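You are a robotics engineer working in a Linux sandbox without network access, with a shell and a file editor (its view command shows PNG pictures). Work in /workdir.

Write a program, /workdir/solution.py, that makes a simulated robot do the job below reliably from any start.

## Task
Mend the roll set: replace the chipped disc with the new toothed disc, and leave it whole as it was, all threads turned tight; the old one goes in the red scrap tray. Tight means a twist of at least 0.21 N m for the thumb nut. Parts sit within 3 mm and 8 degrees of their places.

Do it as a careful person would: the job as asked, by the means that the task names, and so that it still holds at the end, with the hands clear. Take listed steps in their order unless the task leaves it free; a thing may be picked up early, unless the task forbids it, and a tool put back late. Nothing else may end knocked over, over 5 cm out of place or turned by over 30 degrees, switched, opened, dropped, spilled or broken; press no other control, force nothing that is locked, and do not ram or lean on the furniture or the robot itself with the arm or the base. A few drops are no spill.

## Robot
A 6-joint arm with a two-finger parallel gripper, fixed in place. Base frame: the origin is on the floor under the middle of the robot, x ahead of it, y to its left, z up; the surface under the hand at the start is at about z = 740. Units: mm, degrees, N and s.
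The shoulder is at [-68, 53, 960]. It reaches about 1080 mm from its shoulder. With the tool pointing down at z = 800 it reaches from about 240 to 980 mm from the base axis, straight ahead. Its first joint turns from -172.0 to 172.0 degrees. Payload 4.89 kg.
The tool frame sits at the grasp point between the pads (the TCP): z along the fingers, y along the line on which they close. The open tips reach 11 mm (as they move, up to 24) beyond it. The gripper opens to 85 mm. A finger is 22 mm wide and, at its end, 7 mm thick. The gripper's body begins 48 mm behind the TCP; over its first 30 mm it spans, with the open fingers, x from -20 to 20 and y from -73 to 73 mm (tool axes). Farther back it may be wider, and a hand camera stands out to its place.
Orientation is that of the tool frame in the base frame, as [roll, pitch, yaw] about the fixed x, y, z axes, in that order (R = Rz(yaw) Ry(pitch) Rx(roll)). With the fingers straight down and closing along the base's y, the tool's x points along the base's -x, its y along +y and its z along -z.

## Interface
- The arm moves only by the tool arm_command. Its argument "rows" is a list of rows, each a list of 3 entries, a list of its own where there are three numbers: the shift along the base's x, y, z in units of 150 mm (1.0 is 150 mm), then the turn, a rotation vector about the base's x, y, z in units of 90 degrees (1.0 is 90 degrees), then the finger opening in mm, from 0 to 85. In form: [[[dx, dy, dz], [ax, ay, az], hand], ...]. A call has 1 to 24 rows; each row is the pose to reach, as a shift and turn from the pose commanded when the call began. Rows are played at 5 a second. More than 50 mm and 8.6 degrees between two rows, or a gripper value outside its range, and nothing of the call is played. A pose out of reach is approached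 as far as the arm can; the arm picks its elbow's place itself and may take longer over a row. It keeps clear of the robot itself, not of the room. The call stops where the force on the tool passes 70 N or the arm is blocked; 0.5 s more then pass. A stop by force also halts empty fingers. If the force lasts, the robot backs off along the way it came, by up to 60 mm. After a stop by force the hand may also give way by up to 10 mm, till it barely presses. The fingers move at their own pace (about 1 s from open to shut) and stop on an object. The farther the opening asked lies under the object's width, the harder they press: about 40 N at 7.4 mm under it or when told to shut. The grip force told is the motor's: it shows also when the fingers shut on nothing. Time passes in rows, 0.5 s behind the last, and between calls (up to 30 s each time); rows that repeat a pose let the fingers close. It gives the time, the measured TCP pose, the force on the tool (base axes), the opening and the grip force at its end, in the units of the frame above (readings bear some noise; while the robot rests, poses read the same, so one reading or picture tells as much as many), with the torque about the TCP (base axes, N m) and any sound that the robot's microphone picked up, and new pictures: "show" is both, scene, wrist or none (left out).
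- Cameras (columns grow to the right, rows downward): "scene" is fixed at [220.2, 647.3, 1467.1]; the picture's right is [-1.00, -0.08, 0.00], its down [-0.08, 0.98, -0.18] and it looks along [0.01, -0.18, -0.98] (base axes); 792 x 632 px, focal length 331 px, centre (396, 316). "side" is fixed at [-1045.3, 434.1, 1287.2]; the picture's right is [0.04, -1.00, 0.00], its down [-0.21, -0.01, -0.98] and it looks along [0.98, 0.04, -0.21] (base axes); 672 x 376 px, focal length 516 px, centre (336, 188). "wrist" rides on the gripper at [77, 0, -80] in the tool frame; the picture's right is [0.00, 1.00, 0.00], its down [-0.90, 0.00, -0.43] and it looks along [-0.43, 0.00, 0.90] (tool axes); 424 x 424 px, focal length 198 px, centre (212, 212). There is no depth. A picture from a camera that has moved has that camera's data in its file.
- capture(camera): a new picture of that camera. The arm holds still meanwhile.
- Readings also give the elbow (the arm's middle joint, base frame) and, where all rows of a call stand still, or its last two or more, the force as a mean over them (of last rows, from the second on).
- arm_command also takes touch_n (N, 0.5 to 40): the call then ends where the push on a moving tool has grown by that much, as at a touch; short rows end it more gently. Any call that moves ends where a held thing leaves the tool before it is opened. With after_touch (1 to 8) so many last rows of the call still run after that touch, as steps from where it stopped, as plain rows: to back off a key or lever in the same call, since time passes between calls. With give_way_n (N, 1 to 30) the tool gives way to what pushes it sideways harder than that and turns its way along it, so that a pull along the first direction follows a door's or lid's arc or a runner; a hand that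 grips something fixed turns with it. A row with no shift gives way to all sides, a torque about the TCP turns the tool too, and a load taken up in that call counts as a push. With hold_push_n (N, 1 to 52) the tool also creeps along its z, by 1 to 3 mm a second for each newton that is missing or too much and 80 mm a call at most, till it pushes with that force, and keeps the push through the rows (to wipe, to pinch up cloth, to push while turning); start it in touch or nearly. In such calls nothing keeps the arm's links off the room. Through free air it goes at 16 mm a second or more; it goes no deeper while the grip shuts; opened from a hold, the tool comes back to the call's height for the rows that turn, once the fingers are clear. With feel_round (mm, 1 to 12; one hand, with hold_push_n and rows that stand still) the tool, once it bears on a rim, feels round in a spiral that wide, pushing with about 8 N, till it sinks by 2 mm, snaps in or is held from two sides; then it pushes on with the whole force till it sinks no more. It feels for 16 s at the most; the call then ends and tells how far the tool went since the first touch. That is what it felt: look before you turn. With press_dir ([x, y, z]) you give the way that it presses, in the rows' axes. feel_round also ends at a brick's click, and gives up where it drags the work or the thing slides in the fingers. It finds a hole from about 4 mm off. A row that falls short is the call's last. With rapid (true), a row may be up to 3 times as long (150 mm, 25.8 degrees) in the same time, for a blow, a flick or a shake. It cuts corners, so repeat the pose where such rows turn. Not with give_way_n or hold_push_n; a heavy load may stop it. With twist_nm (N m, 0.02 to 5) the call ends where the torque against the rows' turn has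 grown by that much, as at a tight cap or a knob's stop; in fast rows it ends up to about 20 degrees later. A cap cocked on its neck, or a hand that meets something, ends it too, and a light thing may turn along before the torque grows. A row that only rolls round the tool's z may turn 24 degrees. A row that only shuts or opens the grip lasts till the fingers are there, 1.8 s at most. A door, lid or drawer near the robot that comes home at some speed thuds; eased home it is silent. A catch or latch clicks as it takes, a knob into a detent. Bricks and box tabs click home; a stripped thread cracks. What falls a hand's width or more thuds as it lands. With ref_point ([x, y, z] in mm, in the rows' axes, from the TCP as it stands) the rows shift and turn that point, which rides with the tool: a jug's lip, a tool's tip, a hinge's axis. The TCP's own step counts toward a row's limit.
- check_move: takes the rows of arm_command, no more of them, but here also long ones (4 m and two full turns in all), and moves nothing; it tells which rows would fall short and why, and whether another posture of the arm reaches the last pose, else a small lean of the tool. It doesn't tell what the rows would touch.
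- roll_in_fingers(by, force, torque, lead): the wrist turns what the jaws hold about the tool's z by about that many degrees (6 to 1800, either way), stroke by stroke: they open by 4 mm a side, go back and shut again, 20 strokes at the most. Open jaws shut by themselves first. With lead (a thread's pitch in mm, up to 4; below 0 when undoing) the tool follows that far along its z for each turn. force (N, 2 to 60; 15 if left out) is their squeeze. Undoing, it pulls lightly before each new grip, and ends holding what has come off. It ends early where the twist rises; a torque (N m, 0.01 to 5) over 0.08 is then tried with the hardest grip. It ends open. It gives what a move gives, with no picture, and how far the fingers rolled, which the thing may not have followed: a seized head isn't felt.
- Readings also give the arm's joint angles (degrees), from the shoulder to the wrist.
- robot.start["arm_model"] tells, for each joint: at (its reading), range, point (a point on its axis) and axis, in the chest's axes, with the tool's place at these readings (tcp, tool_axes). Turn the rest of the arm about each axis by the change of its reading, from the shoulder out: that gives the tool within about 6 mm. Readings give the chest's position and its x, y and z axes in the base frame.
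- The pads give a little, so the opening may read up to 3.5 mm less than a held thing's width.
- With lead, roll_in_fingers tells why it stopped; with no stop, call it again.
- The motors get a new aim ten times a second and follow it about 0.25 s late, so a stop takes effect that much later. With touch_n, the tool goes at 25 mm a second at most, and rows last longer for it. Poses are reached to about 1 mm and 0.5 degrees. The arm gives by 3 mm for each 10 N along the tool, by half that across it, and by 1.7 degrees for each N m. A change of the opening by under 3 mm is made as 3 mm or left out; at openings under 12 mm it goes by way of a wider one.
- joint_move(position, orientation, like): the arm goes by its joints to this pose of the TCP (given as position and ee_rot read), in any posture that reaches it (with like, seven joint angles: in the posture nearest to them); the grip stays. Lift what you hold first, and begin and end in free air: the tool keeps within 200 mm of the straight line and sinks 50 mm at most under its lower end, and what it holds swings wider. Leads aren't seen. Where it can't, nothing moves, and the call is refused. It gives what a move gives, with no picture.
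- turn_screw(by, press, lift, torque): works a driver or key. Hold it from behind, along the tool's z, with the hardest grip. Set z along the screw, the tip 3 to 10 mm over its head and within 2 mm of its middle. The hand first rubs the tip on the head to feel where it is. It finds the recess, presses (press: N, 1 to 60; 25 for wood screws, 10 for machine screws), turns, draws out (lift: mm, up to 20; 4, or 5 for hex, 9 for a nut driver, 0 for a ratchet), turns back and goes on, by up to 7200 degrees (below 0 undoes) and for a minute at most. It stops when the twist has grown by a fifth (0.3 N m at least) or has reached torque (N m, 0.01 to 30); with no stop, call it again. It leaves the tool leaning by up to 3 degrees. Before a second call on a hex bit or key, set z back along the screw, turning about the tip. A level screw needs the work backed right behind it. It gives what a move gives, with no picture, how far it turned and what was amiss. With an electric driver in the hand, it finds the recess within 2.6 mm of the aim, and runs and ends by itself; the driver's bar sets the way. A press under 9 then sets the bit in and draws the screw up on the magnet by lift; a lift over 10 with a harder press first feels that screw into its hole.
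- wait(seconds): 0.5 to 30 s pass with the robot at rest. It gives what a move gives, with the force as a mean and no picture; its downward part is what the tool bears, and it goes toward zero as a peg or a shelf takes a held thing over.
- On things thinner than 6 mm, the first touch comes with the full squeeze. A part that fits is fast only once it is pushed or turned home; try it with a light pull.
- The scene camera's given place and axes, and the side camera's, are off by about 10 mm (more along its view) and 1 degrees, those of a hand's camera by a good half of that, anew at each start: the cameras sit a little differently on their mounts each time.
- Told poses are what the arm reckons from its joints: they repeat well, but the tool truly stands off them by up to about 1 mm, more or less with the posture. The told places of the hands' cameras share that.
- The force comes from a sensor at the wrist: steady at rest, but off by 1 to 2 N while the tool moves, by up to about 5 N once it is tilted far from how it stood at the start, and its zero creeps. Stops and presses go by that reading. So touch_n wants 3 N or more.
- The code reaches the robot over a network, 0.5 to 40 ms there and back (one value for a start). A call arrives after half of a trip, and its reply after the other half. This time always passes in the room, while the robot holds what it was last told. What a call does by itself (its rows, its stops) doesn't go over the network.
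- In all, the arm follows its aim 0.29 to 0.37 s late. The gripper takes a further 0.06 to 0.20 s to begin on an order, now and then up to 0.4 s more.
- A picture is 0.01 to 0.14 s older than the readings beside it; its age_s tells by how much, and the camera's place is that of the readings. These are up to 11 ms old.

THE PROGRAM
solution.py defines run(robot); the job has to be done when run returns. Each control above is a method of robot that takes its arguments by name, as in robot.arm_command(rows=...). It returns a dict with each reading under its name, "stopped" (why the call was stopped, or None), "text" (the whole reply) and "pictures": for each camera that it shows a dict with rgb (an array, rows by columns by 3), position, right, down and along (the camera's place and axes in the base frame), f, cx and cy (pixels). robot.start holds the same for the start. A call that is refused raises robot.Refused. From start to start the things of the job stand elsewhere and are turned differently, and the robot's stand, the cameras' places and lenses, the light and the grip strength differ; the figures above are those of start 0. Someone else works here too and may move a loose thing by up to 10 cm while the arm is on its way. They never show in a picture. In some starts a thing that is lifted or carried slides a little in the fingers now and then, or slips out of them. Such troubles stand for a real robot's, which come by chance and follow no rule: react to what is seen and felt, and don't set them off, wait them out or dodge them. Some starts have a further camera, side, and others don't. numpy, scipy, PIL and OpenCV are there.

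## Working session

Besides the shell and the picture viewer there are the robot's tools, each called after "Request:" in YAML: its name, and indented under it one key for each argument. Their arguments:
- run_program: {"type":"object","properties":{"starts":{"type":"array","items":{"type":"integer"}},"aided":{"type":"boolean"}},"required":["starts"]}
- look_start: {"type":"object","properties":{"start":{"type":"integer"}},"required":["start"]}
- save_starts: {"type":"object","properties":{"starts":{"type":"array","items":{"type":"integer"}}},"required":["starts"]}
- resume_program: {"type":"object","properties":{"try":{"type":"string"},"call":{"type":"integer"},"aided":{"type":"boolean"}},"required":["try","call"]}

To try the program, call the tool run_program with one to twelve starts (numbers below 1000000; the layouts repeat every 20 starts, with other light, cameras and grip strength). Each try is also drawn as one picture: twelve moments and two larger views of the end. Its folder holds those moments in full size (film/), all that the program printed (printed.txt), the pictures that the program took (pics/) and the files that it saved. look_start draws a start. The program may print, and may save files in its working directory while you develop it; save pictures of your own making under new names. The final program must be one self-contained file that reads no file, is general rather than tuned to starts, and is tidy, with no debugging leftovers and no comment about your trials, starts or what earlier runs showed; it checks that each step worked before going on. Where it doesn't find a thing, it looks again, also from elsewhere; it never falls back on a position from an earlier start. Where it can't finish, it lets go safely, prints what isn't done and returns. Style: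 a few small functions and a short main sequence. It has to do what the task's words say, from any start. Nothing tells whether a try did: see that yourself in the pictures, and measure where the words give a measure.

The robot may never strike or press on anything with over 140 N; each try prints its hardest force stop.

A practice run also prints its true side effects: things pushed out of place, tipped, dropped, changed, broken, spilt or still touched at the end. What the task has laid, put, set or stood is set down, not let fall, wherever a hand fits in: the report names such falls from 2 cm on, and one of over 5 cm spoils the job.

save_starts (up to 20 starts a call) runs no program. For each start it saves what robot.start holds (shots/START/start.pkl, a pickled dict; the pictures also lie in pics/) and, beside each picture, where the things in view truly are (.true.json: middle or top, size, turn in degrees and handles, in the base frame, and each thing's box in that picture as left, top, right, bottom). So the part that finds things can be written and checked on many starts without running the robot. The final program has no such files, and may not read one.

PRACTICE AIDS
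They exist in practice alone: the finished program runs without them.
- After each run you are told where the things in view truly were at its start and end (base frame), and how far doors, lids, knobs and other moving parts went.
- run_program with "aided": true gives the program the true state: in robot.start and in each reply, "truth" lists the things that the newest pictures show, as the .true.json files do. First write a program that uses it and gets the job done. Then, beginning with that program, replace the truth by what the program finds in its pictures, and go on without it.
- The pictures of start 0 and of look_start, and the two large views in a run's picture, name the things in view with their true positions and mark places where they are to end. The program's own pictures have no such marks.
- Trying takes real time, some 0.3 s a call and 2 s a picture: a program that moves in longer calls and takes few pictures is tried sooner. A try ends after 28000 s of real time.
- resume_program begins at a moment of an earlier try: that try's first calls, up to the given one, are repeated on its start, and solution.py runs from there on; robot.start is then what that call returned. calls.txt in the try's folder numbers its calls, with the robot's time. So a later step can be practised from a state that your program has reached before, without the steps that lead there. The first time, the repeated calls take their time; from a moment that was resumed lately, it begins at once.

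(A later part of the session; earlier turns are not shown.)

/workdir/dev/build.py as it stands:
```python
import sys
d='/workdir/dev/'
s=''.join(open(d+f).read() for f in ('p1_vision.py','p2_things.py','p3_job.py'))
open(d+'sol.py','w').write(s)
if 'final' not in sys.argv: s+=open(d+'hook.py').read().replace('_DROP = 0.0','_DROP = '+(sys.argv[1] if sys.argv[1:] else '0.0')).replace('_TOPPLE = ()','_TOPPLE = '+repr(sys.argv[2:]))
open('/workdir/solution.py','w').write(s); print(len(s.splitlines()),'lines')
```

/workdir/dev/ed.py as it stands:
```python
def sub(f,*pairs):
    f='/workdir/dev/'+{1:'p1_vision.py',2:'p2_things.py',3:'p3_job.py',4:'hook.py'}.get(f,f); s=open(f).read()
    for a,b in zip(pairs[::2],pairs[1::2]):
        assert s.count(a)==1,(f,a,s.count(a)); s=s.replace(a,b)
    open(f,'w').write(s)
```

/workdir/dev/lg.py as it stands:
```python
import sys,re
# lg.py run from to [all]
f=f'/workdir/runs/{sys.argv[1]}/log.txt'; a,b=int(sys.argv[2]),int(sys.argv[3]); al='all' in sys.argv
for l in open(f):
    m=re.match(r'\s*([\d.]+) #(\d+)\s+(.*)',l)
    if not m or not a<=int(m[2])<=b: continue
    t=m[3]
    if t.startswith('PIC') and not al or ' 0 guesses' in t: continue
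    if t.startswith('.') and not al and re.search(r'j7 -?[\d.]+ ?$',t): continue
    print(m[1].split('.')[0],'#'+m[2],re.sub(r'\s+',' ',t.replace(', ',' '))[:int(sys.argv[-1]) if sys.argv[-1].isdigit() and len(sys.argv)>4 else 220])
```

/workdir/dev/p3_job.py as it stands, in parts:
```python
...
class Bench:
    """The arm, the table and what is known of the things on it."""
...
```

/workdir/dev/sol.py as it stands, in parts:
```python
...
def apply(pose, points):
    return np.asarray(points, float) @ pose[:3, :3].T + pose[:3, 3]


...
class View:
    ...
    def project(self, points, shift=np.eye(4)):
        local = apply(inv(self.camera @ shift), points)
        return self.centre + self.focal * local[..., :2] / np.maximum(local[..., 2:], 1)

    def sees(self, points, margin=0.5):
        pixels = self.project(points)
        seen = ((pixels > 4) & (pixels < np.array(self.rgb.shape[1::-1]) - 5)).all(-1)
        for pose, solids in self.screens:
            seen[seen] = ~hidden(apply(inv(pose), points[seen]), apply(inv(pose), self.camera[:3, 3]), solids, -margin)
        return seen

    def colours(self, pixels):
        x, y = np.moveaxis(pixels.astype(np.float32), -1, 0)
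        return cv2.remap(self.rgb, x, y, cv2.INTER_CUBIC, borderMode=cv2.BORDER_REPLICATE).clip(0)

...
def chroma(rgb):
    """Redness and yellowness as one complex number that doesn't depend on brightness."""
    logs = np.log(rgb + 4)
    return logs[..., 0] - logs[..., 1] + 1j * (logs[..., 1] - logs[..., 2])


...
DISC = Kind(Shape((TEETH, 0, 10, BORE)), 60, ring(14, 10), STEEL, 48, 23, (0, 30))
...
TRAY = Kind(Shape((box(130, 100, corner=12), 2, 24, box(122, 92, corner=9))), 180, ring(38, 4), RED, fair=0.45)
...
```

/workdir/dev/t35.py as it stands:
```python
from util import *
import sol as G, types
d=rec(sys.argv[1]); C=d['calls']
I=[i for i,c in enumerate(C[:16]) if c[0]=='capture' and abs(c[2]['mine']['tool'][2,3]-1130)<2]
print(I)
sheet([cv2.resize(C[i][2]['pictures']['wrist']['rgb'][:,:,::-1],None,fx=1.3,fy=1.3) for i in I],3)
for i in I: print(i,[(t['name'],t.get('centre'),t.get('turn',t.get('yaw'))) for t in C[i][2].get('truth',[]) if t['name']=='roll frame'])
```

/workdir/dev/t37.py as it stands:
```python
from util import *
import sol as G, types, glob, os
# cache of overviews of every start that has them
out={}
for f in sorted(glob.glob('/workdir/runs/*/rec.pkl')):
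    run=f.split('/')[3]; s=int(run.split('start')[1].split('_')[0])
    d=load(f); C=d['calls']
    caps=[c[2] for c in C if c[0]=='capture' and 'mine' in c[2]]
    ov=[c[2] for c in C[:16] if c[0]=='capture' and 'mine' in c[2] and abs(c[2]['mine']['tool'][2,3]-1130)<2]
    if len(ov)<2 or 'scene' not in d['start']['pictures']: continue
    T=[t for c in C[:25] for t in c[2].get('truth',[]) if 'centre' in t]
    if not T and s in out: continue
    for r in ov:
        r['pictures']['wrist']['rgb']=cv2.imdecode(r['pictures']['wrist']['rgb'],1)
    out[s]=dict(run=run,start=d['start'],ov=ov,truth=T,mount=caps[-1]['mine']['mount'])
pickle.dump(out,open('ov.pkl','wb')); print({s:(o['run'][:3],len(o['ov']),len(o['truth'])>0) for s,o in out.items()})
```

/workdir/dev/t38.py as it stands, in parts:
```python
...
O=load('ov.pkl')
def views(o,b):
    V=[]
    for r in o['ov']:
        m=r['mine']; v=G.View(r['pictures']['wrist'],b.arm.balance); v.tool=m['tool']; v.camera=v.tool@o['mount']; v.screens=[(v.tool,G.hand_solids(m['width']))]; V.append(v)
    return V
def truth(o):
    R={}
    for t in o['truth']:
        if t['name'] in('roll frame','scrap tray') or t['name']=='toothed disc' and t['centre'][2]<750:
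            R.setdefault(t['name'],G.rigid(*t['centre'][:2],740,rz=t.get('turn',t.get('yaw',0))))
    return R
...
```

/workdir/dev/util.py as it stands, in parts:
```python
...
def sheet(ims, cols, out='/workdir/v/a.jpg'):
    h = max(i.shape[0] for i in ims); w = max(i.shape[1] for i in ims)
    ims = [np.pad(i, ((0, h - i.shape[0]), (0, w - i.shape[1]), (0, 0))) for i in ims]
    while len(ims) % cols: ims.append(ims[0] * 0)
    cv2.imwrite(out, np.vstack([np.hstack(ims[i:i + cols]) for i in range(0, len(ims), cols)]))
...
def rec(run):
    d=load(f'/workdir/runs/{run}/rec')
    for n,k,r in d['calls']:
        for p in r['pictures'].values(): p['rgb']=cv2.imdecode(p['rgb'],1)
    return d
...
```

Request:
run_program:
  starts: [46,42,43,44,47,49,50,55]
  aided: true

```text
start 46: the program ran to its end; ended at 897 s after 472 calls; force stops 0; side effects: none; picture: runs/021_start46/film.png
truly, at the start (base frame, mm): roll frame middle [384.0, 387.0, 792.0], turned -25.0 degrees; drive gear middle [366.0, 395.0, 761.0], turned -25.0 degrees; drive gear middle [402.0, 378.0, 761.0], turned -15.0 degrees; toothed disc middle [366.0, 395.0, 771.0], turned -25.0 degrees; spacing collar middle [366.0, 395.0, 781.0], turned -25.0 degrees; toothed disc middle [275.0, 656.0, 745.0], turned 87.0 degrees; toothed disc middle [366.0, 395.0, 791.0], turned -25.0 degrees; bearing plate middle [384.0, 387.0, 810.0], turned -25.0 degrees; hand crank middle [354.0, 370.0, 842.0], turned -25.0 degrees; thumb nut middle [315.0, 419.0, 814.0], turned -25.0 degrees; thumb nut middle [453.0, 355.0, 814.0], turned -25.0 degrees; chipped disc middle [402.0, 378.0, 781.0], turned -15.0 degrees; red scrap tray top [728.0, 518.0, 744.0], turned -48.0 degrees
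truly, at the end (base frame, mm): roll frame middle [384.0, 386.0, 792.0], turned -25.0 degrees; drive gear middle [365.0, 395.0, 761.0], turned -25.0 degrees; drive gear middle [402.0, 378.0, 761.0], turned -15.0 degrees; toothed disc middle [365.0, 395.0, 771.0], turned -25.0 degrees; spacing collar middle [365.0, 395.0, 781.0], turned -25.0 degrees; toothed disc middle [402.0, 378.0, 781.0], turned 166.0 degrees; toothed disc middle [365.0, 395.0, 791.0], turned -85.0 degrees; bearing plate middle [383.0, 386.0, 810.0], turned -25.0 degrees; hand crank middle [354.0, 370.0, 842.0], turned -25.0 degrees; thumb nut middle [315.0, 418.0, 814.0], turned -9.0 degrees; thumb nut middle [453.0, 355.0, 814.0], turned 67.0 degrees; chipped disc middle [730.0, 519.0, 749.0], turned -142.0 degrees; red scrap tray top [728.0, 518.0, 744.0], turned -48.0 degrees; leaflet middle [537.0, 769.0, 873.0], turned -43.0 degrees; scrap tray middle [728.0, 518.0, 752.0], turned -48.0 degrees
hand crank: it has slid in the fingers; trying again
hand crank: it has slid in the fingers; trying again
end t 896.5 cpu 136

start 42: the program ran to its end; ended at 888 s after 98 calls; force stops 0; side effects: none; picture: runs/021_start42/film.png
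truly, at the start (base frame, mm): roll frame middle [357.0, 520.0, 792.0], turned 14.0 degrees; drive gear middle [338.0, 516.0, 761.0], turned 14.0 degrees; drive gear middle [377.0, 525.0, 761.0], turned 24.0 degrees; toothed disc middle [338.0, 516.0, 771.0], turned 14.0 degrees; toothed disc middle [322.0, 716.0, 745.0], turned 43.0 degrees; toothed disc middle [338.0, 516.0, 791.0], turned 14.0 degrees; bearing plate middle [357.0, 520.0, 810.0], turned 14.0 degrees; hand crank middle [344.0, 489.0, 842.0], turned 14.0 degrees; thumb nut middle [284.0, 502.0, 814.0], turned 14.0 degrees; thumb nut middle [431.0, 538.0, 814.0], turned 14.0 degrees; chipped disc middle [377.0, 525.0, 781.0], turned 24.0 degrees; red scrap tray top [617.0, 263.0, 744.0], turned -10.0 degrees
truly, at the end (base frame, mm): roll frame middle [357.0, 520.0, 792.0], turned 14.0 degrees; drive gear middle [338.0, 516.0, 761.0], turned 14.0 degrees; drive gear middle [377.0, 525.0, 761.0], turned 24.0 degrees; toothed disc middle [338.0, 516.0, 771.0], turned 14.0 degrees; toothed disc middle [322.0, 716.0, 745.0], turned 43.0 degrees; toothed disc middle [338.0, 516.0, 791.0], turned 14.0 degrees; bearing plate middle [357.0, 520.0, 810.0], turned 14.0 degrees; hand crank middle [344.0, 489.0, 842.0], turned 14.0 degrees; thumb nut middle [284.0, 502.0, 814.0], turned 14.0 degrees; thumb nut middle [431.0, 538.0, 814.0], turned 14.0 degrees; chipped disc middle [377.0, 525.0, 781.0], turned 24.0 degrees; red scrap tray top [617.0, 263.0, 744.0], turned -10.0 degrees; leaflet middle [533.0, 829.0, 873.0], turned -48.0 degrees
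the roll frame is not seen from close by; looking again
the roll frame is not seen from close by; looking again
the views of the frame do not agree; looking again
Stopped: the things on the table could not be measured. Not done: park the hand crank, park the left thumb nut, park the right thumb nut, park the bearing plate, park the upper disc, park the spacing collar, scrap the chipped disc, install the new disc, install the spacing collar, install the upper disc, install the bearing plate, install the right thumb nut, install the left thumb nut, install the hand crank
end t 888.5 cpu 1028

start 43: the program ran to its end; ended at 920 s after 491 calls; force stops 0; side effects: none; picture: runs/021_start43/film.png
truly, at the start (base frame, mm): roll frame middle [527.0, 541.0, 792.0], turned -9.0 degrees; drive gear middle [507.0, 544.0, 761.0], turned -9.0 degrees; drive gear middle [547.0, 539.0, 761.0], turned 1.0 degrees; toothed disc middle [507.0, 544.0, 771.0], turned -9.0 degrees; toothed disc middle [345.0, 514.0, 745.0], turned 152.0 degrees; toothed disc middle [507.0, 544.0, 791.0], turned -9.0 degrees; bearing plate middle [527.0, 541.0, 810.0], turned -9.0 degrees; hand crank middle [503.0, 517.0, 842.0], turned -8.0 degrees; thumb nut middle [452.0, 553.0, 814.0], turned -9.0 degrees; thumb nut middle [602.0, 530.0, 814.0], turned -9.0 degrees; chipped disc middle [547.0, 539.0, 781.0], turned 1.0 degrees; red scrap tray top [666.0, 373.0, 744.0], turned -12.0 degrees
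truly, at the end (base frame, mm): roll frame middle [527.0, 541.0, 792.0], turned -9.0 degrees; drive gear middle [507.0, 544.0, 761.0], turned -9.0 degrees; drive gear middle [547.0, 538.0, 761.0], turned 1.0 degrees; toothed disc middle [507.0, 544.0, 771.0], turned -9.0 degrees; toothed disc middle [547.0, 538.0, 781.0], turned 1.0 degrees; toothed disc middle [507.0, 545.0, 791.0], turned -9.0 degrees; bearing plate middle [527.0, 541.0, 810.0], turned -9.0 degrees; hand crank middle [503.0, 517.0, 842.0], turned -9.0 degrees; thumb nut middle [452.0, 553.0, 814.0], turned -9.0 degrees; thumb nut middle [602.0, 530.0, 814.0], turned 58.0 degrees; chipped disc middle [668.0, 374.0, 749.0], turned -148.0 degrees; red scrap tray top [666.0, 373.0, 744.0], turned -12.0 degrees; leaflet middle [610.0, 796.0, 873.0], turned -41.0 degrees; scrap tray middle [666.0, 373.0, 752.0], turned -12.0 degrees
upper disc: it has slid in the fingers; trying again
bearing plate: it has slid in the fingers; trying again
bearing plate: it slipped from the fingers; trying again
end t 920.2 cpu 127

start 44: the program ran to its end; ended at 915 s after 488 calls; force stops 0; side effects: none; picture: runs/021_start44/film.png
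truly, at the start (base frame, mm): roll frame middle [502.0, 648.0, 792.0], turned -42.0 degrees; drive gear middle [487.0, 661.0, 761.0], turned -42.0 degrees; drive gear middle [517.0, 635.0, 761.0], turned -32.0 degrees; toothed disc middle [487.0, 661.0, 771.0], turned -42.0 degrees; spacing collar middle [487.0, 661.0, 781.0], turned -42.0 degrees; toothed disc middle [354.0, 563.0, 745.0], turned 69.0 degrees; toothed disc middle [487.0, 661.0, 791.0], turned -42.0 degrees; bearing plate middle [502.0, 648.0, 810.0], turned -42.0 degrees; hand crank middle [469.0, 641.0, 842.0], turned -42.0 degrees; thumb nut middle [445.0, 699.0, 814.0], turned -42.0 degrees; thumb nut middle [559.0, 598.0, 814.0], turned -42.0 degrees; chipped disc middle [517.0, 635.0, 781.0], turned -32.0 degrees; red scrap tray top [597.0, 454.0, 744.0], turned -40.0 degrees; scrap tray middle [597.0, 454.0, 752.0], turned -40.0 degrees
truly, at the end (base frame, mm): roll frame middle [502.0, 648.0, 792.0], turned -42.0 degrees; drive gear middle [487.0, 661.0, 761.0], turned -42.0 degrees; drive gear middle [516.0, 635.0, 761.0], turned -32.0 degrees; toothed disc middle [487.0, 661.0, 771.0], turned -42.0 degrees; spacing collar middle [487.0, 661.0, 781.0], turned -42.0 degrees; toothed disc middle [517.0, 634.0, 781.0], turned 148.0 degrees; toothed disc middle [486.0, 661.0, 791.0], turned -42.0 degrees; bearing plate middle [502.0, 648.0, 810.0], turned -42.0 degrees; hand crank middle [468.0, 641.0, 842.0], turned -42.0 degrees; thumb nut middle [445.0, 699.0, 814.0], turned -40.0 degrees; thumb nut middle [558.0, 597.0, 814.0], turned -72.0 degrees; chipped disc middle [599.0, 454.0, 749.0], turned -140.0 degrees; red scrap tray top [597.0, 454.0, 744.0], turned -40.0 degrees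; leaflet middle [694.0, 848.0, 873.0], turned -41.0 degrees; scrap tray middle [597.0, 454.0, 752.0], turned -40.0 degrees
spacing collar: it slipped from the fingers; trying again
spacing collar: it is no longer where it was; trying again
upper disc: it has slid in the fingers; trying again
hand crank: it slipped from the fingers; trying again
end t 915.0 cpu 149

start 47: the program ran to its end; ended at 1794 s after 665 calls; force stops 0; side effects: none; picture: runs/021_start47/film.png
truly, at the start (base frame, mm): roll frame middle [509.0, 599.0, 792.0], turned -85.0 degrees; drive gear middle [507.0, 619.0, 761.0], turned -85.0 degrees; drive gear middle [510.0, 580.0, 761.0], turned -75.0 degrees; toothed disc middle [507.0, 619.0, 771.0], turned -85.0 degrees; spacing collar middle [507.0, 619.0, 781.0], turned -85.0 degrees; toothed disc middle [351.0, 457.0, 745.0], turned -60.0 degrees; toothed disc middle [507.0, 619.0, 791.0], turned -85.0 degrees; bearing plate middle [509.0, 599.0, 810.0], turned -85.0 degrees; hand crank middle [480.0, 617.0, 842.0], turned -85.0 degrees; thumb nut middle [503.0, 675.0, 814.0], turned -85.0 degrees; thumb nut middle [515.0, 524.0, 814.0], turned -85.0 degrees; chipped disc middle [510.0, 579.0, 781.0], turned -75.0 degrees; red scrap tray top [629.0, 388.0, 744.0], turned -48.0 degrees
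truly, at the end (base frame, mm): 
right thumb nut: it slipped from the fingers; trying again
right thumb nut: the right thumb nut is not seen from close by; trying again
right thumb nut: the right thumb nut is not seen from close by; trying again
right thumb nut: the right thumb nut is not seen from close by; trying again
right thumb nut: the right thumb nut is not seen from close by; trying again
right thumb nut: the right thumb nut is not seen from close by; trying again
right thumb nut: the right thumb nut is not seen from close by; trying again
right thumb nut: the right thumb nut is not seen from close by; trying again
right thumb nut: the right thumb nut is not seen from close by; trying again
right thumb nut: the right thumb nut is not seen from close by; trying again
Stopped: the right thumb nut could not be moved. Not done: park the right thumb nut, park the bearing plate, park the upper disc, park the spacing collar, scrap the chipped disc, install the new disc, install the spacing collar, install the upper disc, install the bearing plate, install the right thumb nut, install the left thumb nut, install the hand crank
end t 1794.3 cpu 701

start 49: the program ran to its end; ended at 858 s after 461 calls; force stops 0; side effects: none; picture: runs/021_start49/film.png
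truly, at the start (base frame, mm): roll frame middle [539.0, 318.0, 792.0], turned -33.0 degrees; drive gear middle [522.0, 329.0, 761.0], turned -33.0 degrees; drive gear middle [556.0, 307.0, 761.0], turned -23.0 degrees; toothed disc middle [522.0, 329.0, 771.0], turned -33.0 degrees; toothed disc middle [334.0, 546.0, 745.0], turned 77.0 degrees; toothed disc middle [522.0, 329.0, 791.0], turned -33.0 degrees; bearing plate middle [539.0, 318.0, 810.0], turned -33.0 degrees; hand crank middle [508.0, 306.0, 842.0], turned -33.0 degrees; thumb nut middle [475.0, 359.0, 814.0], turned -33.0 degrees; thumb nut middle [603.0, 277.0, 814.0], turned -33.0 degrees; chipped disc middle [556.0, 307.0, 781.0], turned -23.0 degrees; red scrap tray top [683.0, 436.0, 744.0], turned -46.0 degrees
truly, at the end (base frame, mm): roll frame middle [539.0, 318.0, 792.0], turned -33.0 degrees; drive gear middle [522.0, 329.0, 761.0], turned -33.0 degrees; drive gear middle [556.0, 307.0, 761.0], turned -23.0 degrees; toothed disc middle [522.0, 329.0, 771.0], turned -33.0 degrees; toothed disc middle [556.0, 307.0, 781.0], turned 157.0 degrees; toothed disc middle [523.0, 329.0, 791.0], turned -33.0 degrees; bearing plate middle [540.0, 318.0, 810.0], turned -33.0 degrees; hand crank middle [508.0, 306.0, 842.0], turned -33.0 degrees; thumb nut middle [475.0, 359.0, 814.0], turned 27.0 degrees; thumb nut middle [603.0, 277.0, 814.0], turned -2.0 degrees; chipped disc middle [684.0, 435.0, 749.0], turned -22.0 degrees; red scrap tray top [683.0, 436.0, 744.0], turned -46.0 degrees; scrap tray middle [683.0, 436.0, 752.0], turned -46.0 degrees
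spacing collar: it slipped from the fingers; trying again
chipped disc: it slipped from the fingers; trying again
end t 857.8 cpu 95

start 50: the program ran to its end; ended at 854 s after 425 calls; force stops 0; side effects: none; picture: runs/021_start50/film.png
truly, at the start (base frame, mm): roll frame middle [557.0, 503.0, 792.0], turned -43.0 degrees; drive gear middle [543.0, 517.0, 761.0], turned -43.0 degrees; drive gear middle [572.0, 490.0, 761.0], turned -33.0 degrees; toothed disc middle [543.0, 517.0, 771.0], turned -43.0 degrees; toothed disc middle [460.0, 675.0, 745.0], turned -166.0 degrees; toothed disc middle [543.0, 517.0, 791.0], turned -43.0 degrees; bearing plate middle [557.0, 503.0, 810.0], turned -43.0 degrees; hand crank middle [524.0, 496.0, 842.0], turned -42.0 degrees; thumb nut middle [501.0, 554.0, 814.0], turned -43.0 degrees; thumb nut middle [613.0, 452.0, 814.0], turned -43.0 degrees; chipped disc middle [572.0, 489.0, 781.0], turned -33.0 degrees; red scrap tray top [825.0, 458.0, 744.0], turned -77.0 degrees; scrap tray middle [825.0, 458.0, 752.0], turned -77.0 degrees
truly, at the end (base frame, mm): roll frame middle [557.0, 503.0, 792.0], turned -42.0 degrees; drive gear middle [543.0, 516.0, 761.0], turned -42.0 degrees; drive gear middle [572.0, 489.0, 761.0], turned -32.0 degrees; toothed disc middle [543.0, 516.0, 771.0], turned -42.0 degrees; toothed disc middle [572.0, 490.0, 781.0], turned -92.0 degrees; toothed disc middle [543.0, 516.0, 791.0], turned 17.0 degrees; bearing plate middle [558.0, 503.0, 810.0], turned -42.0 degrees; hand crank middle [524.0, 496.0, 842.0], turned -43.0 degrees; thumb nut middle [501.0, 554.0, 814.0], turned -39.0 degrees; thumb nut middle [613.0, 452.0, 814.0], turned -30.0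 degrees; chipped disc middle [825.0, 458.0, 749.0], turned -149.0 degrees; red scrap tray top [825.0, 458.0, 744.0], turned -77.0 degrees; leaflet middle [631.0, 780.0, 873.0], turned -49.0 degrees; scrap tray middle [825.0, 458.0, 752.0], turned -77.0 degrees
end t 854.3 cpu 134

start 55: the program ran to its end; ended at 831 s after 434 calls; force stops 0; side effects: none; picture: runs/021_start55/film.png
truly, at the start (base frame, mm): roll frame middle [448.0, 651.0, 792.0], turned -63.0 degrees; drive gear middle [439.0, 669.0, 761.0], turned -63.0 degrees; drive gear middle [457.0, 633.0, 761.0], turned -53.0 degrees; toothed disc middle [439.0, 669.0, 771.0], turned -63.0 degrees; spacing collar middle [439.0, 669.0, 781.0], turned -63.0 degrees; toothed disc middle [259.0, 801.0, 745.0], turned 178.0 degrees; toothed disc middle [439.0, 669.0, 791.0], turned -63.0 degrees; bearing plate middle [448.0, 651.0, 810.0], turned -63.0 degrees; hand crank middle [414.0, 656.0, 842.0], turned -63.0 degrees; thumb nut middle [413.0, 719.0, 814.0], turned -63.0 degrees; thumb nut middle [482.0, 583.0, 814.0], turned -63.0 degrees; chipped disc middle [457.0, 633.0, 781.0], turned -53.0 degrees; red scrap tray top [559.0, 350.0, 744.0], turned -82.0 degrees; scrap tray middle [559.0, 350.0, 752.0], turned -82.0 degrees
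truly, at the end (base frame, mm): roll frame middle [447.0, 651.0, 792.0], turned -63.0 degrees; drive gear middle [439.0, 669.0, 761.0], turned -63.0 degrees; drive gear middle [456.0, 633.0, 761.0], turned -53.0 degrees; toothed disc middle [439.0, 669.0, 771.0], turned -63.0 degrees; spacing collar middle [439.0, 669.0, 781.0], turned -63.0 degrees; toothed disc middle [457.0, 633.0, 781.0], turned -113.0 degrees; toothed disc middle [439.0, 669.0, 791.0], turned -3.0 degrees; bearing plate middle [448.0, 651.0, 810.0], turned -63.0 degrees; hand crank middle [414.0, 656.0, 842.0], turned -63.0 degrees; thumb nut middle [413.0, 719.0, 814.0], turned -92.0 degrees; thumb nut middle [482.0, 583.0, 814.0], turned -102.0 degrees; chipped disc middle [557.0, 350.0, 749.0], turned -149.0 degrees; leaflet middle [609.0, 775.0, 873.0], turned -42.0 degrees; scrap tray middle [559.0, 350.0, 752.0], turned -82.0 degrees
bearing plate: it slipped from the fingers; trying again
end t 831.1 cpu 127
```

```bash
cd /workdir/dev; python3 lg.py 021_start42 0 34 150 | cut -c1-140 | head -50; python3 t35.py 021_start42 | head -1
```

```text
0 #0 > survey
24 #12 = sightings roll frame 6 guesses 0.38 [580.64 719.67 730.37 131.05] 0.37 [550.77 742.02 744.44 131.9 ]
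24 #12 = sightings roll frame 6 guesses last moved [-3.04 -2.35 1.96 0. 0. 2.78] q 0.18
24 #12 = sightings roll frame 6 guesses last moved [ 4.42 -2.43 -9.31 0. 0. 0.28] q 0.13
24 #12 = sightings roll frame 6 guesses 0.33 [ 450.44 539.32 748.62 -166.9 ] 0.26 [827.46 737.77 712.67 22.45]
24 #12 = sightings roll frame 6 guesses 0.31 [547.94 749.39 742.31 132.16] 0.30 [534.25 760.05 747.79 131.91]
24 #12 = sightings roll frame 6 guesses 0.40 [456.9 537. 743.31 12.99] 0.34 [583.65 720.15 750.89 127.15]
57 #14 = sightings roll frame 1 guesses last moved [ 0.72 -0.11 -0.05 0. 0. 0.03] q 0.12
57 #14 = sightings roll frame 6 guesses last moved [ 0.55 1.14 -1.3 0. 0. -0.56] q 0.11
57 #14 > search roll frame
85 #16 = sightings roll frame 1 guesses last moved [-3.61 -2.73 -9.86 0. 0. 0.88] q 0.13
85 #16 = sightings roll frame 6 guesses 0.29 [ 450.1 541.92 746.7 -166.85]
115 #18 = sightings roll frame 1 guesses 0.30 [ 448.59 543.63 749.22 -167.06]
115 #18 = sightings roll frame 6 guesses 0.31 [ 448.3 543.59 749.28 -167.03]
143 #20 = sightings roll frame 1 guesses 0.25 [447.27 544.53 749.89 12.92]
143 #20 = sightings roll frame 6 guesses last moved [-0.85 0.39 0.18 0. 0. 0.27] q 0.05
174 #23 = sightings roll frame 1 guesses last moved [3.5 4.68 7.58 0. 0. 0.66] q 0.18
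174 #23 = sightings roll frame 6 guesses last moved [-2.85 -3.04 -7.94 0. 0. 0.45] q 0.11
174 #23 > search roll frame
200 #25 = sightings roll frame 1 guesses 0.30 [ 450.22 541.72 746.71 -166.98]
200 #25 = sightings roll frame 6 guesses 0.30 [ 450.22 541.68 746.74 -167. ]
230 #27 = sightings roll frame 1 guesses 0.26 [448.28 544.8 749.75 13. ]
230 #27 = sightings roll frame 6 guesses 0.26 [447.54 544.7 749.8 13.05]
260 #30 = sightings roll frame 1 guesses last moved [ 1.48 4.04 4.39 0. 0. -0.15] q 0.17
260 #30 = sightings roll frame 6 guesses last moved [-0.07 -5.1 -3.58 0. 0. 0.54] q 0.10
260 #30 > search roll frame
284 #32 = sightings roll frame 1 guesses 0.30 [ 450.62 541.03 746.97 -167.08]
284 #32 = sightings roll frame 6 guesses 0.30 [ 450.6 540.99 746.99 -167.1 ]
313 #34 = sightings roll frame 1 guesses 0.26 [449.9 545.22 748.72 13.04]
313 #34 = sightings roll frame 6 guesses last moved [-0.45 -0.07 0.33 0. 0. -0.31] q 0.06
313 #34 !! SETBACK calibrate the roll frame is not seen from close by
313 #34 !! SETBACK survey the roll frame is not seen from close by
313 #34 > survey
[1, 3, 5, 7, 9, 11]
```

View /workdir/v/a.jpg

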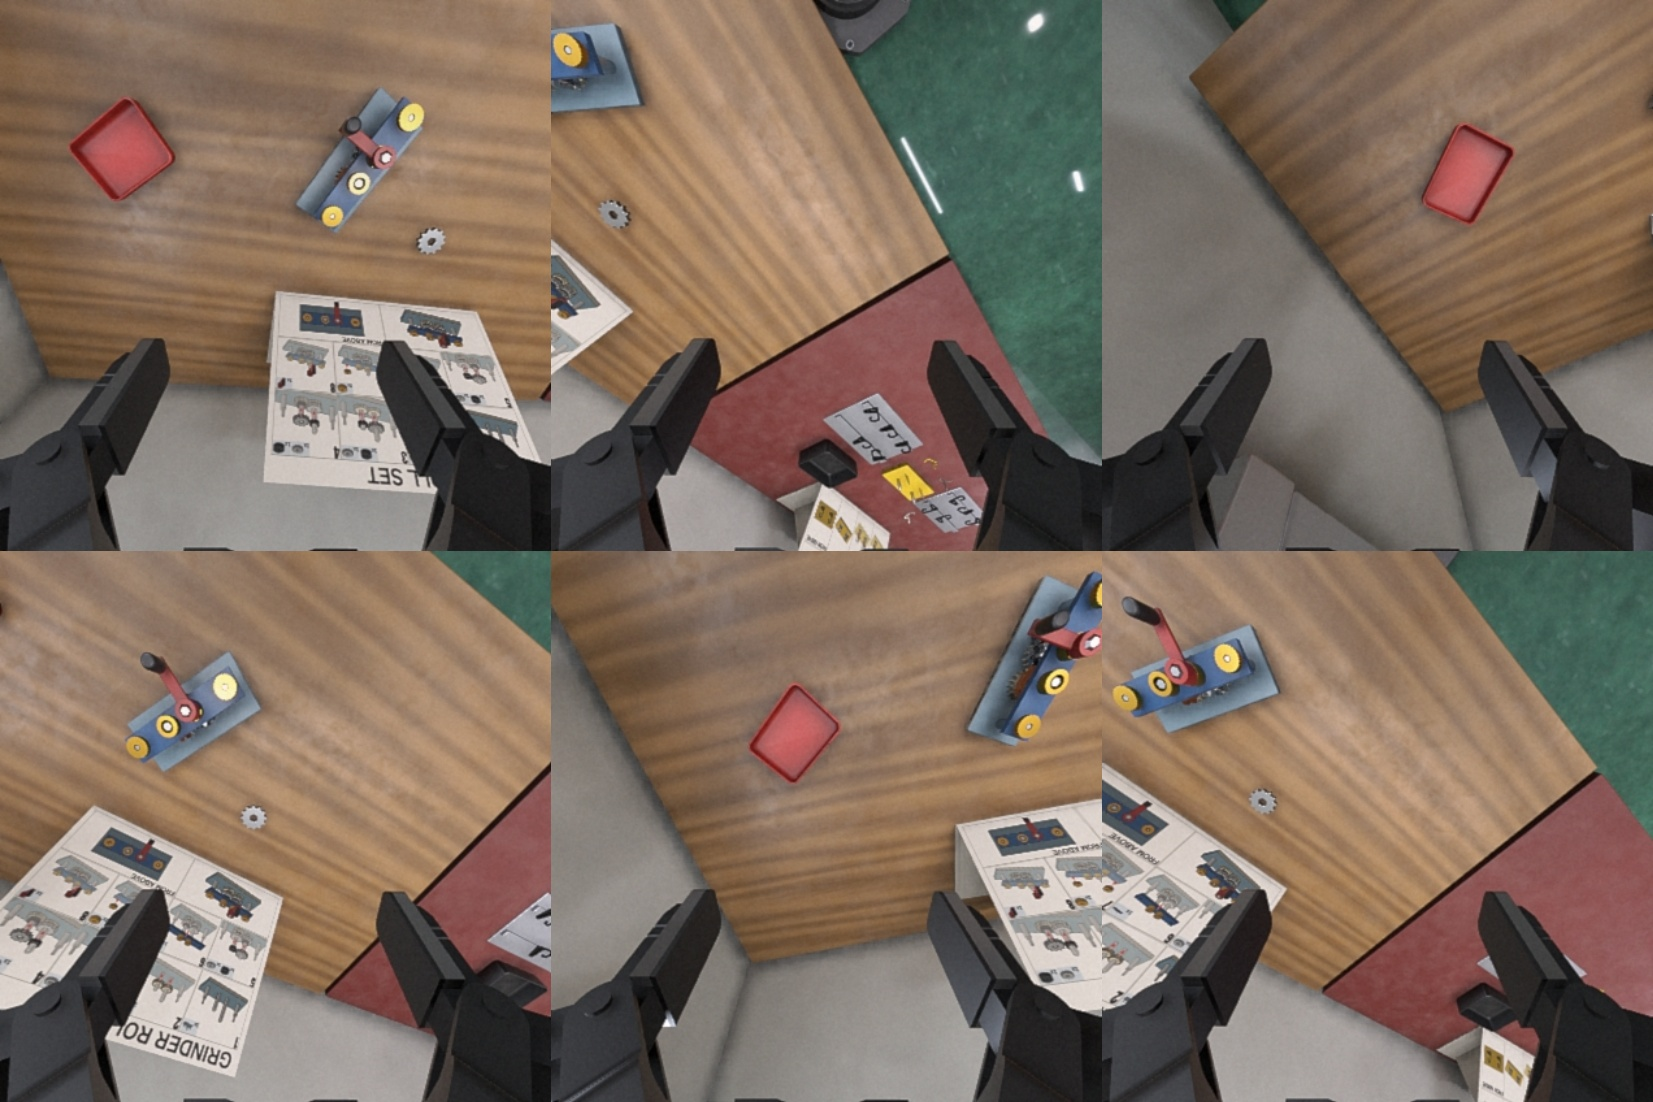

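```bash
cd /workdir/dev; python3 t37.py >/dev/null; cat > t42.py <<'E'
from t38 import *
rows=[]; ims=[]
for s,o in sorted(O.items()):
    if s==6 or s==42: o['mount']=G.HAND_CAMERA
    b=G.Bench(types.SimpleNamespace(start=o['start'])); b.arm.balance=1; V=views(o,b); R=truth(o); T=R['roll frame']
    w=o['start']['pictures']['wrist']['rgb'].astype(float)
    face=G.apply(T,G.FRAME_FACE); cols=np.vstack([v.colours(v.project(face[v.sees(face)])[None])[0] for v in V if v.sees(face).any()])
    fc=G.chroma(np.median(cols,0))
    g0=G.chroma(np.median(w[-35:,170:250],(0,1)))
    def links(w): return np.vstack([w[-75:-15,25:80].reshape(-1,3),w[-75:-15,-80:-25].reshape(-1,3)])
    g1=G.chroma(np.median(links(w),0)); g2=G.chroma(np.median(np.vstack([links(v.rgb) for v in V]),0))
    rows.append((s,fc,g0,g1,g2,np.median(links(w))))
    if s in(6,42,7,9,10,15,12,18):
        im=w[:,:,::-1].astype('u1').copy(); cv2.rectangle(im,(170,389),(250,423),(0,255,0)); cv2.rectangle(im,(25,349),(80,409),(0,255,255)); cv2.rectangle(im,(344,349),(399,409),(0,255,255)); cv2.putText(im,str(s),(5,240),0,.8,(255,255,255),2); ims.append(im[212:])
sheet(ims,4)
A=np.array([r[1:5] for r in rows])
for r in rows:
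    if r[0] in(6,42,7,9,10,15,12,18): print(r[0],np.round(r[1:5],2),r[5])
for i,n in enumerate(['none','patch','links','links all']):
    d=A[:,0]-(A[:,i] if i else 0); print(n,np.round(d.mean(),2),'sd',np.round(np.sqrt(np.mean(abs(d-d.mean())**2)),3),'max',np.round(abs(d-d.mean()).max(),2))
E
python3 t42.py
```

```text
6 [-0.09-0.05j  0.13+0.2j   0.1 +0.15j -0.02+0.j  ] 25.0
7 [-0.01+0.j    0.15+0.18j  0.17+0.16j  0.15+0.15j] 30.0
9 [0.01+0.01j 0.16+0.11j 0.15+0.05j 0.09+0.05j] 35.0
10 [0.03+0.04j 0.15+0.13j 0.15+0.11j 0.09+0.08j] 27.0
12 [-0.12-0.08j -0.03-0.06j  0.  -0.03j -0.04-0.02j] 28.0
15 [-0.06-0.03j  0.14+0.07j  0.09+0.03j  0.09+0.04j] 29.0
18 [-0.17-0.1j  -0.04+0.j   -0.06-0.06j -0.08-0.06j] 31.0
42 [-0.12-0.09j  0.23+0.27j  0.06-0.03j  0.03-0.03j] 30.0
none (-0.08-0.04j) sd 0.059 max 0.13
patch (-0.13-0.09j) sd 0.078 max 0.34
links (-0.12-0.06j) sd 0.055 max 0.16
links all (-0.1-0.04j) sd 0.049 max 0.12
```

View /workdir/v/a.jpg

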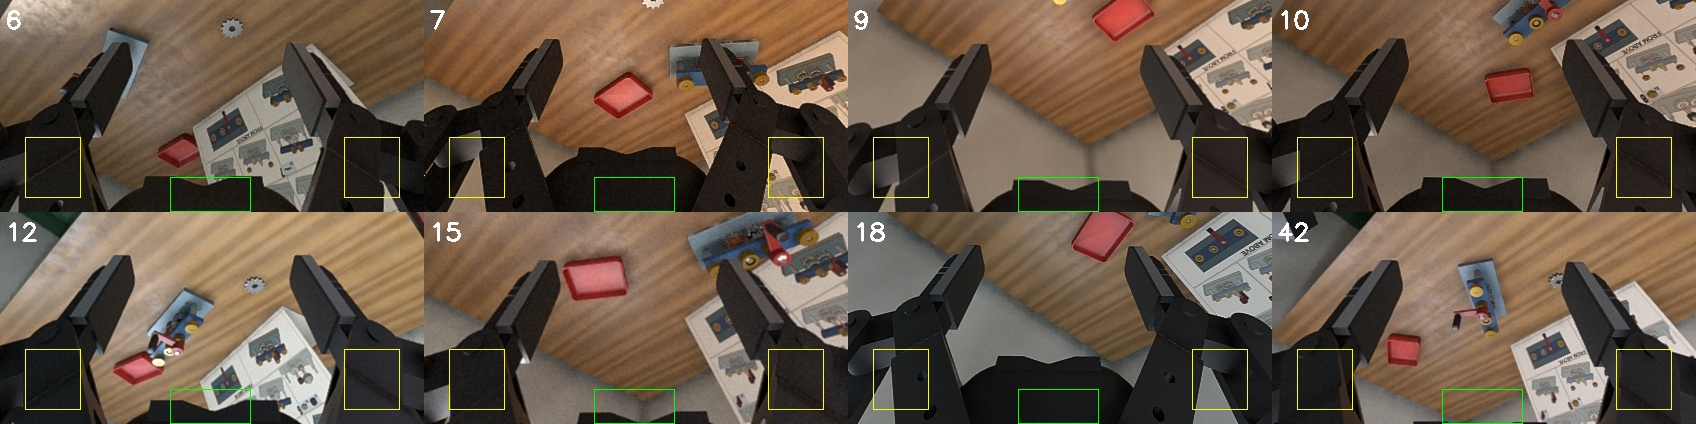

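```bash
cd /workdir/dev; cat > t43.py <<'E'
from t38 import *
rows=[]
for s,o in sorted(O.items()):
    if s==6 or s==42: o['mount']=G.HAND_CAMERA
    b=G.Bench(types.SimpleNamespace(start=o['start'])); b.arm.balance=1; V=views(o,b); R=truth(o)
    w=o['start']['pictures']['wrist']['rgb'].astype(float)
    def col(T,face):
        face=G.apply(T,face); C=[np.median(v.colours(v.project(face[v.sees(face)])[None])[0],0) for v in V if v.sees(face).mean()>.5]
        return G.chroma(np.median([c for c in C if c.min()<200] or C,0))
    low=w[-120:].reshape(-1,3); g=G.chroma(low[low.sum(1)<np.percentile(low.sum(1),35)].mean(0))
    rows.append((g,col(R['roll frame'],G.FRAME_FACE),col(R['toothed disc'],G.DISC.face) if s not in(6,42) else np.nan,col(R['scrap tray'],G.TRAY.face)))
A=np.array(rows); print('grey',np.round(A[:,0].mean(),2),np.round(abs(A[:,0]).max(),2))
for j,n in((1,'frame'),(2,'disc'),(3,'tray')):
    for k in(0,.4,.6,.8,1):
        d=A[:,j]-k*A[:,0]; d=d[~np.isnan(d)]; print(n,k,np.round(d.mean(),2),'sd',np.round(np.sqrt(np.mean(abs(d-d.mean())**2)),3),'max',np.round(abs(d-d.mean()).max(),2))
E
python3 t43.py; python3 lg.py 021_start47 135 215 150 | grep -v "last moved" | cut -c1-150 | head -60
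```

```text
grey (0.06+0.05j) 0.29
frame 0 (-0.07-0.04j) sd 0.066 max 0.17
frame 0.4 (-0.09-0.06j) sd 0.05 max 0.12
frame 0.6 (-0.11-0.06j) sd 0.047 max 0.1
frame 0.8 (-0.12-0.07j) sd 0.047 max 0.13
frame 1 (-0.13-0.08j) sd 0.052 max 0.15
disc 0 0.01j sd 0.044 max 0.11
disc 0.4 (-0.02-0.01j) sd 0.03 max 0.07
disc 0.6 (-0.03-0.02j) sd 0.03 max 0.12
disc 0.8 (-0.04-0.02j) sd 0.035 max 0.16
disc 1 (-0.05-0.03j) sd 0.044 max 0.2
tray 0 (0.62+0.02j) sd 0.106 max 0.3
tray 0.4 (0.59-0j) sd 0.095 max 0.25
tray 0.6 (0.58-0.01j) sd 0.091 max 0.22
tray 0.8 (0.57-0.02j) sd 0.09 max 0.2
tray 1 (0.56-0.03j) sd 0.091 max 0.2
341 #143 = sightings right thumb nut 5 guesses 0.59 [567.11 585.39 740. 4.98] 0.58 [562.31 631.56 740. 11.65]
365 #145 = sightings right thumb nut 1 guesses K1 0.59 [453.31 571.34 740. -21.58]
372 #148 = sightings right thumb nut 1 guesses K1 0.58 [566.21 590.12 740. -9. ]
379 #151 = sightings right thumb nut 4 guesses K1 0.60 [453.86 582.58 740. -5.6 ]
384 #153 > search right thumb nut
418 #171 = sightings right thumb nut 5 guesses 0.54 [564.71 630.28 740. 17.38]
418 #171 !! SETBACK pick_loose the right thumb nut is not seen from close by
418 #171 !! SETBACK pick_loose the right thumb nut is not seen from close by
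418 #171 > recover right thumb nut
438 #174 = sightings roll frame 1 guesses 0.84 [508.58 599.14 740. -85.22]
438 #174 = on_seat right thumb nut False rel 0.22 dz 1.8 colour False
438 #174 > pick_loose right thumb nut
441 #176 > search right thumb nut
479 #194 = sightings right thumb nut 6 guesses 0.58 [565.29 630.38 740. 1.39] 0.53 [575.03 584.43 740. 19.03]
479 #194 = sightings right thumb nut 6 guesses K1 0.57 [577.98 584.02 740. -3.96]
499 #196 > search right thumb nut
535 #214 = sightings right thumb nut 5 guesses 0.55 [572.97 585.71 740. -6.34] 0.54 [562.29 631.57 740. 3.87]
```

```bash
cd /workdir/dev; cat > e.py <<'E'
from ed import sub
sub(2,'''        gripper_grey = np.median(robot.start['pictures']['wrist']['rgb'][-35:, 170:250], (0, 1)) + 4
        self.balance = gripper_grey.mean() / gripper_grey
''','''        self.balance = white_balance(robot.start['pictures']['wrist']['rgb'])
''')
sub(1,'''class View:
''','''def white_balance(rgb):
    """Gains that take out part of the hand camera's colour cast, judged by the black fingers low in its picture."""
    low = rgb[-120:].reshape(-1, 3)
    fingers = low[low.sum(1) <= np.percentile(low.sum(1), 35)].mean(0) + 4
    return (fingers.mean() / fingers) ** 0.5


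class View:
''')
E
python3 e.py; python3 build.py; python3 lg.py 021_start47 112 146 all 150 | grep -v "last moved\| PIC" | cut -c1-170 | tail -32; python3 - <<'E'
from util import *
d=rec('021_start47'); last=None
for i,c in enumerate(d['calls'][115:200],115):
    T=[t for t in c[2].get('truth',[]) if t['name']=='thumb nut']
    s=str([{k:v for k,v in t.items() if k in('centre','tilt')} for t in T])
    if T and s!=last: print(i,s[:230]); last=s
I=[i for i,c in enumerate(d['calls'][:153]) if c[0]=='capture'][-6:]; print(I)
sheet([cv2.resize(d['calls'][i][2]['pictures']['wrist']['rgb'][:,:,::-1],None,fx=1.3,fy=1.3) for i in I],3)
E
```

```text
1250 lines
281 #112 . 1 [515.1 523.9 839.5] [179.9 0.1 17.9] F [-0.9 -0.4 0.0] T 0.01 w 28.8 37.2 j7 -160.0 
282 #113 . 1 [515.1 523.9 839.5] [179.9 0.1 17.9] F [-0.7 0.0 0.2] T 0.0 w 40.5 0.1 j7 -160.0 
285 #114 . 14 [515.1 524.0 839.1] [-179.9 0.2 57.9] F [-0.3 -0.4 0.4] T 0.0 w 40.5 0.1 j7 160.0 
287 #115 . 1 [514.7 524.0 839.0] [179.9 -0.1 57.9] F [-0.3 0.8 0.3] T 0.0 w 29.5 41.1 j7 160.1 
290 #116 . 14 [515.3 523.8 839.9] [179.7 0.1 18.1] F [-0.9 0.2 0.3] T 0.0 w 29.5 41.1 j7 -160.2 
291 #117 . 2 [515.1 523.9 841.8] [179.7 0.1 18.0] F [-0.1 0.0 -0.6] T -0.01 w 29.5 41.6 j7 -160.1 
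293 #118 . 3 {'touch_n': 25} [514.9 523.5 850.5] [179.7 0.1 18.0] F [-0.3 0.1 -0.8] T 0.0 w 29.5 41.7 j7 -160.0 
293 #118 > park right thumb nut
294 #119 . 15 [438.3 511.6 856.3] [179.6 -0.1 18.0] F [-0.2 -0.1 0.3] T -0.01 w 19.2 0.1 j7 -156.5 stopped in row 6: the held thing left the tool; the commande
294 #119 !! SETBACK park it slipped from the fingers
294 #119 > recover right thumb nut
296 #120 . 1 [438.3 511.7 856.3] [179.6 -0.1 18.0] F [-0.1 0.2 0.2] T 0.0 w 40.5 0.0 j7 -156.5 
297 #121 . 3 [438.2 511.7 900.2] [179.7 -0.1 18.0] F [-0.3 -0.4 -0.1] T 0.0 w 40.5 0.0 j7 -156.5 
300 #122 . 13 [514.7 524.0 899.6] [179.7 0.1 -85.1] F [-0.3 0.1 0.7] T 0.0 w 40.5 0.2 j7 -57.0 
300 #123 = sightings roll frame 1 guesses 0.85 [508.02 599.46 740. -85.2 ]
300 #123 = on_seat right thumb nut False rel 0.35 dz -2.6 colour False
300 #123 > pick_loose right thumb nut
304 #124 . 14 [438.1 511.5 899.8] [-179.8 0.1 167.9] F [0.1 0.0 0.0] T 0.01 w 40.5 0.1 j7 53.5 
304 #125 > search right thumb nut
308 #126 . 9 [420.3 487.1 1019.9] [-180.0 0.2 -126.3] F [-0.1 -0.1 -0.3] T -0.01 w 40.5 0.0 j7 -13.0 
312 #128 . 7 [420.4 487.6 1020.0] [-179.9 0.0 -76.3] F [-0.2 -0.9 0.1] T 0.0 w 40.5 0.0 j7 -62.9 
318 #130 . 13 [420.5 487.9 1020.0] [-179.8 -0.1 -176.6] F [-0.4 -0.2 -0.1] T 0.0 w 40.5 0.1 j7 37.4 
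323 #132 . 9 [288.8 597.3 1129.6] [-179.9 -0.3 -111.1] F [0.3 0.3 0.2] T 0.01 w 40.5 0.0 j7 -11.9 
326 #134 . 11 [640.7 270.3 1129.9] [180.0 -0.1 -154.8] F [-0.5 -0.2 0.0] T 0.01 w 40.5 0.0 j7 -12.3 
331 #136 . 17 [-28.1 633.4 1129.6] [179.8 0.1 -82.2] F [-0.3 0.5 0.4] T 0.01 w 40.5 0.0 j7 -12.0 
335 #138 . 13 [497.1 467.6 1130.4] [180.0 0.0 -133.0] F [-0.8 0.5 0.4] T 0.0 w 40.5 0.1 j7 -12.2 
337 #140 . 9 [137.9 635.3 1129.7] [-179.8 0.0 -96.8] F [0.4 -0.5 0.0] T 0.03 w 40.5 0.0 j7 -12.3 
341 #142 . 12 [576.9 376.5 1130.5] [-179.9 -0.1 -144.1] F [-0.1 0.2 0.1] T 0.01 w 40.5 0.1 j7 -11.8 
341 #143 = sightings right thumb nut 5 guesses 0.59 [567.11 585.39 740. 4.98] 0.58 [562.31 631.56 740. 11.65]
365 #144 . 19 [566.4 585.2 900.2] [179.7 0.1 5.0] F [-0.2 -0.3 0.4] T 0.0 w 40.5 0.1 j7 -145.8 
365 #145 = sightings right thumb nut 1 guesses K1 0.59 [453.31 571.34 740. -21.58]
371 #146 . 20 [467.6 572.9 899.8] [-179.9 0.2 -148.7] F [-0.2 -0.7 0.4] T 0.01 w 40.5 0.1 j7 12.3 
115 [{'centre': [461.0, 410.0, 747.0], 'tilt': 0}, {'centre': [515.0, 524.0, 822.0], 'tilt': 0}]
116 [{'centre': [461.0, 410.0, 747.0], 'tilt': 0}, {'centre': [515.0, 524.0, 823.0], 'tilt': 0}]
117 [{'centre': [461.0, 410.0, 747.0], 'tilt': 0}, {'centre': [515.0, 523.0, 832.0], 'tilt': 0}]
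[140, 142, 144, 147, 150, 152]
```

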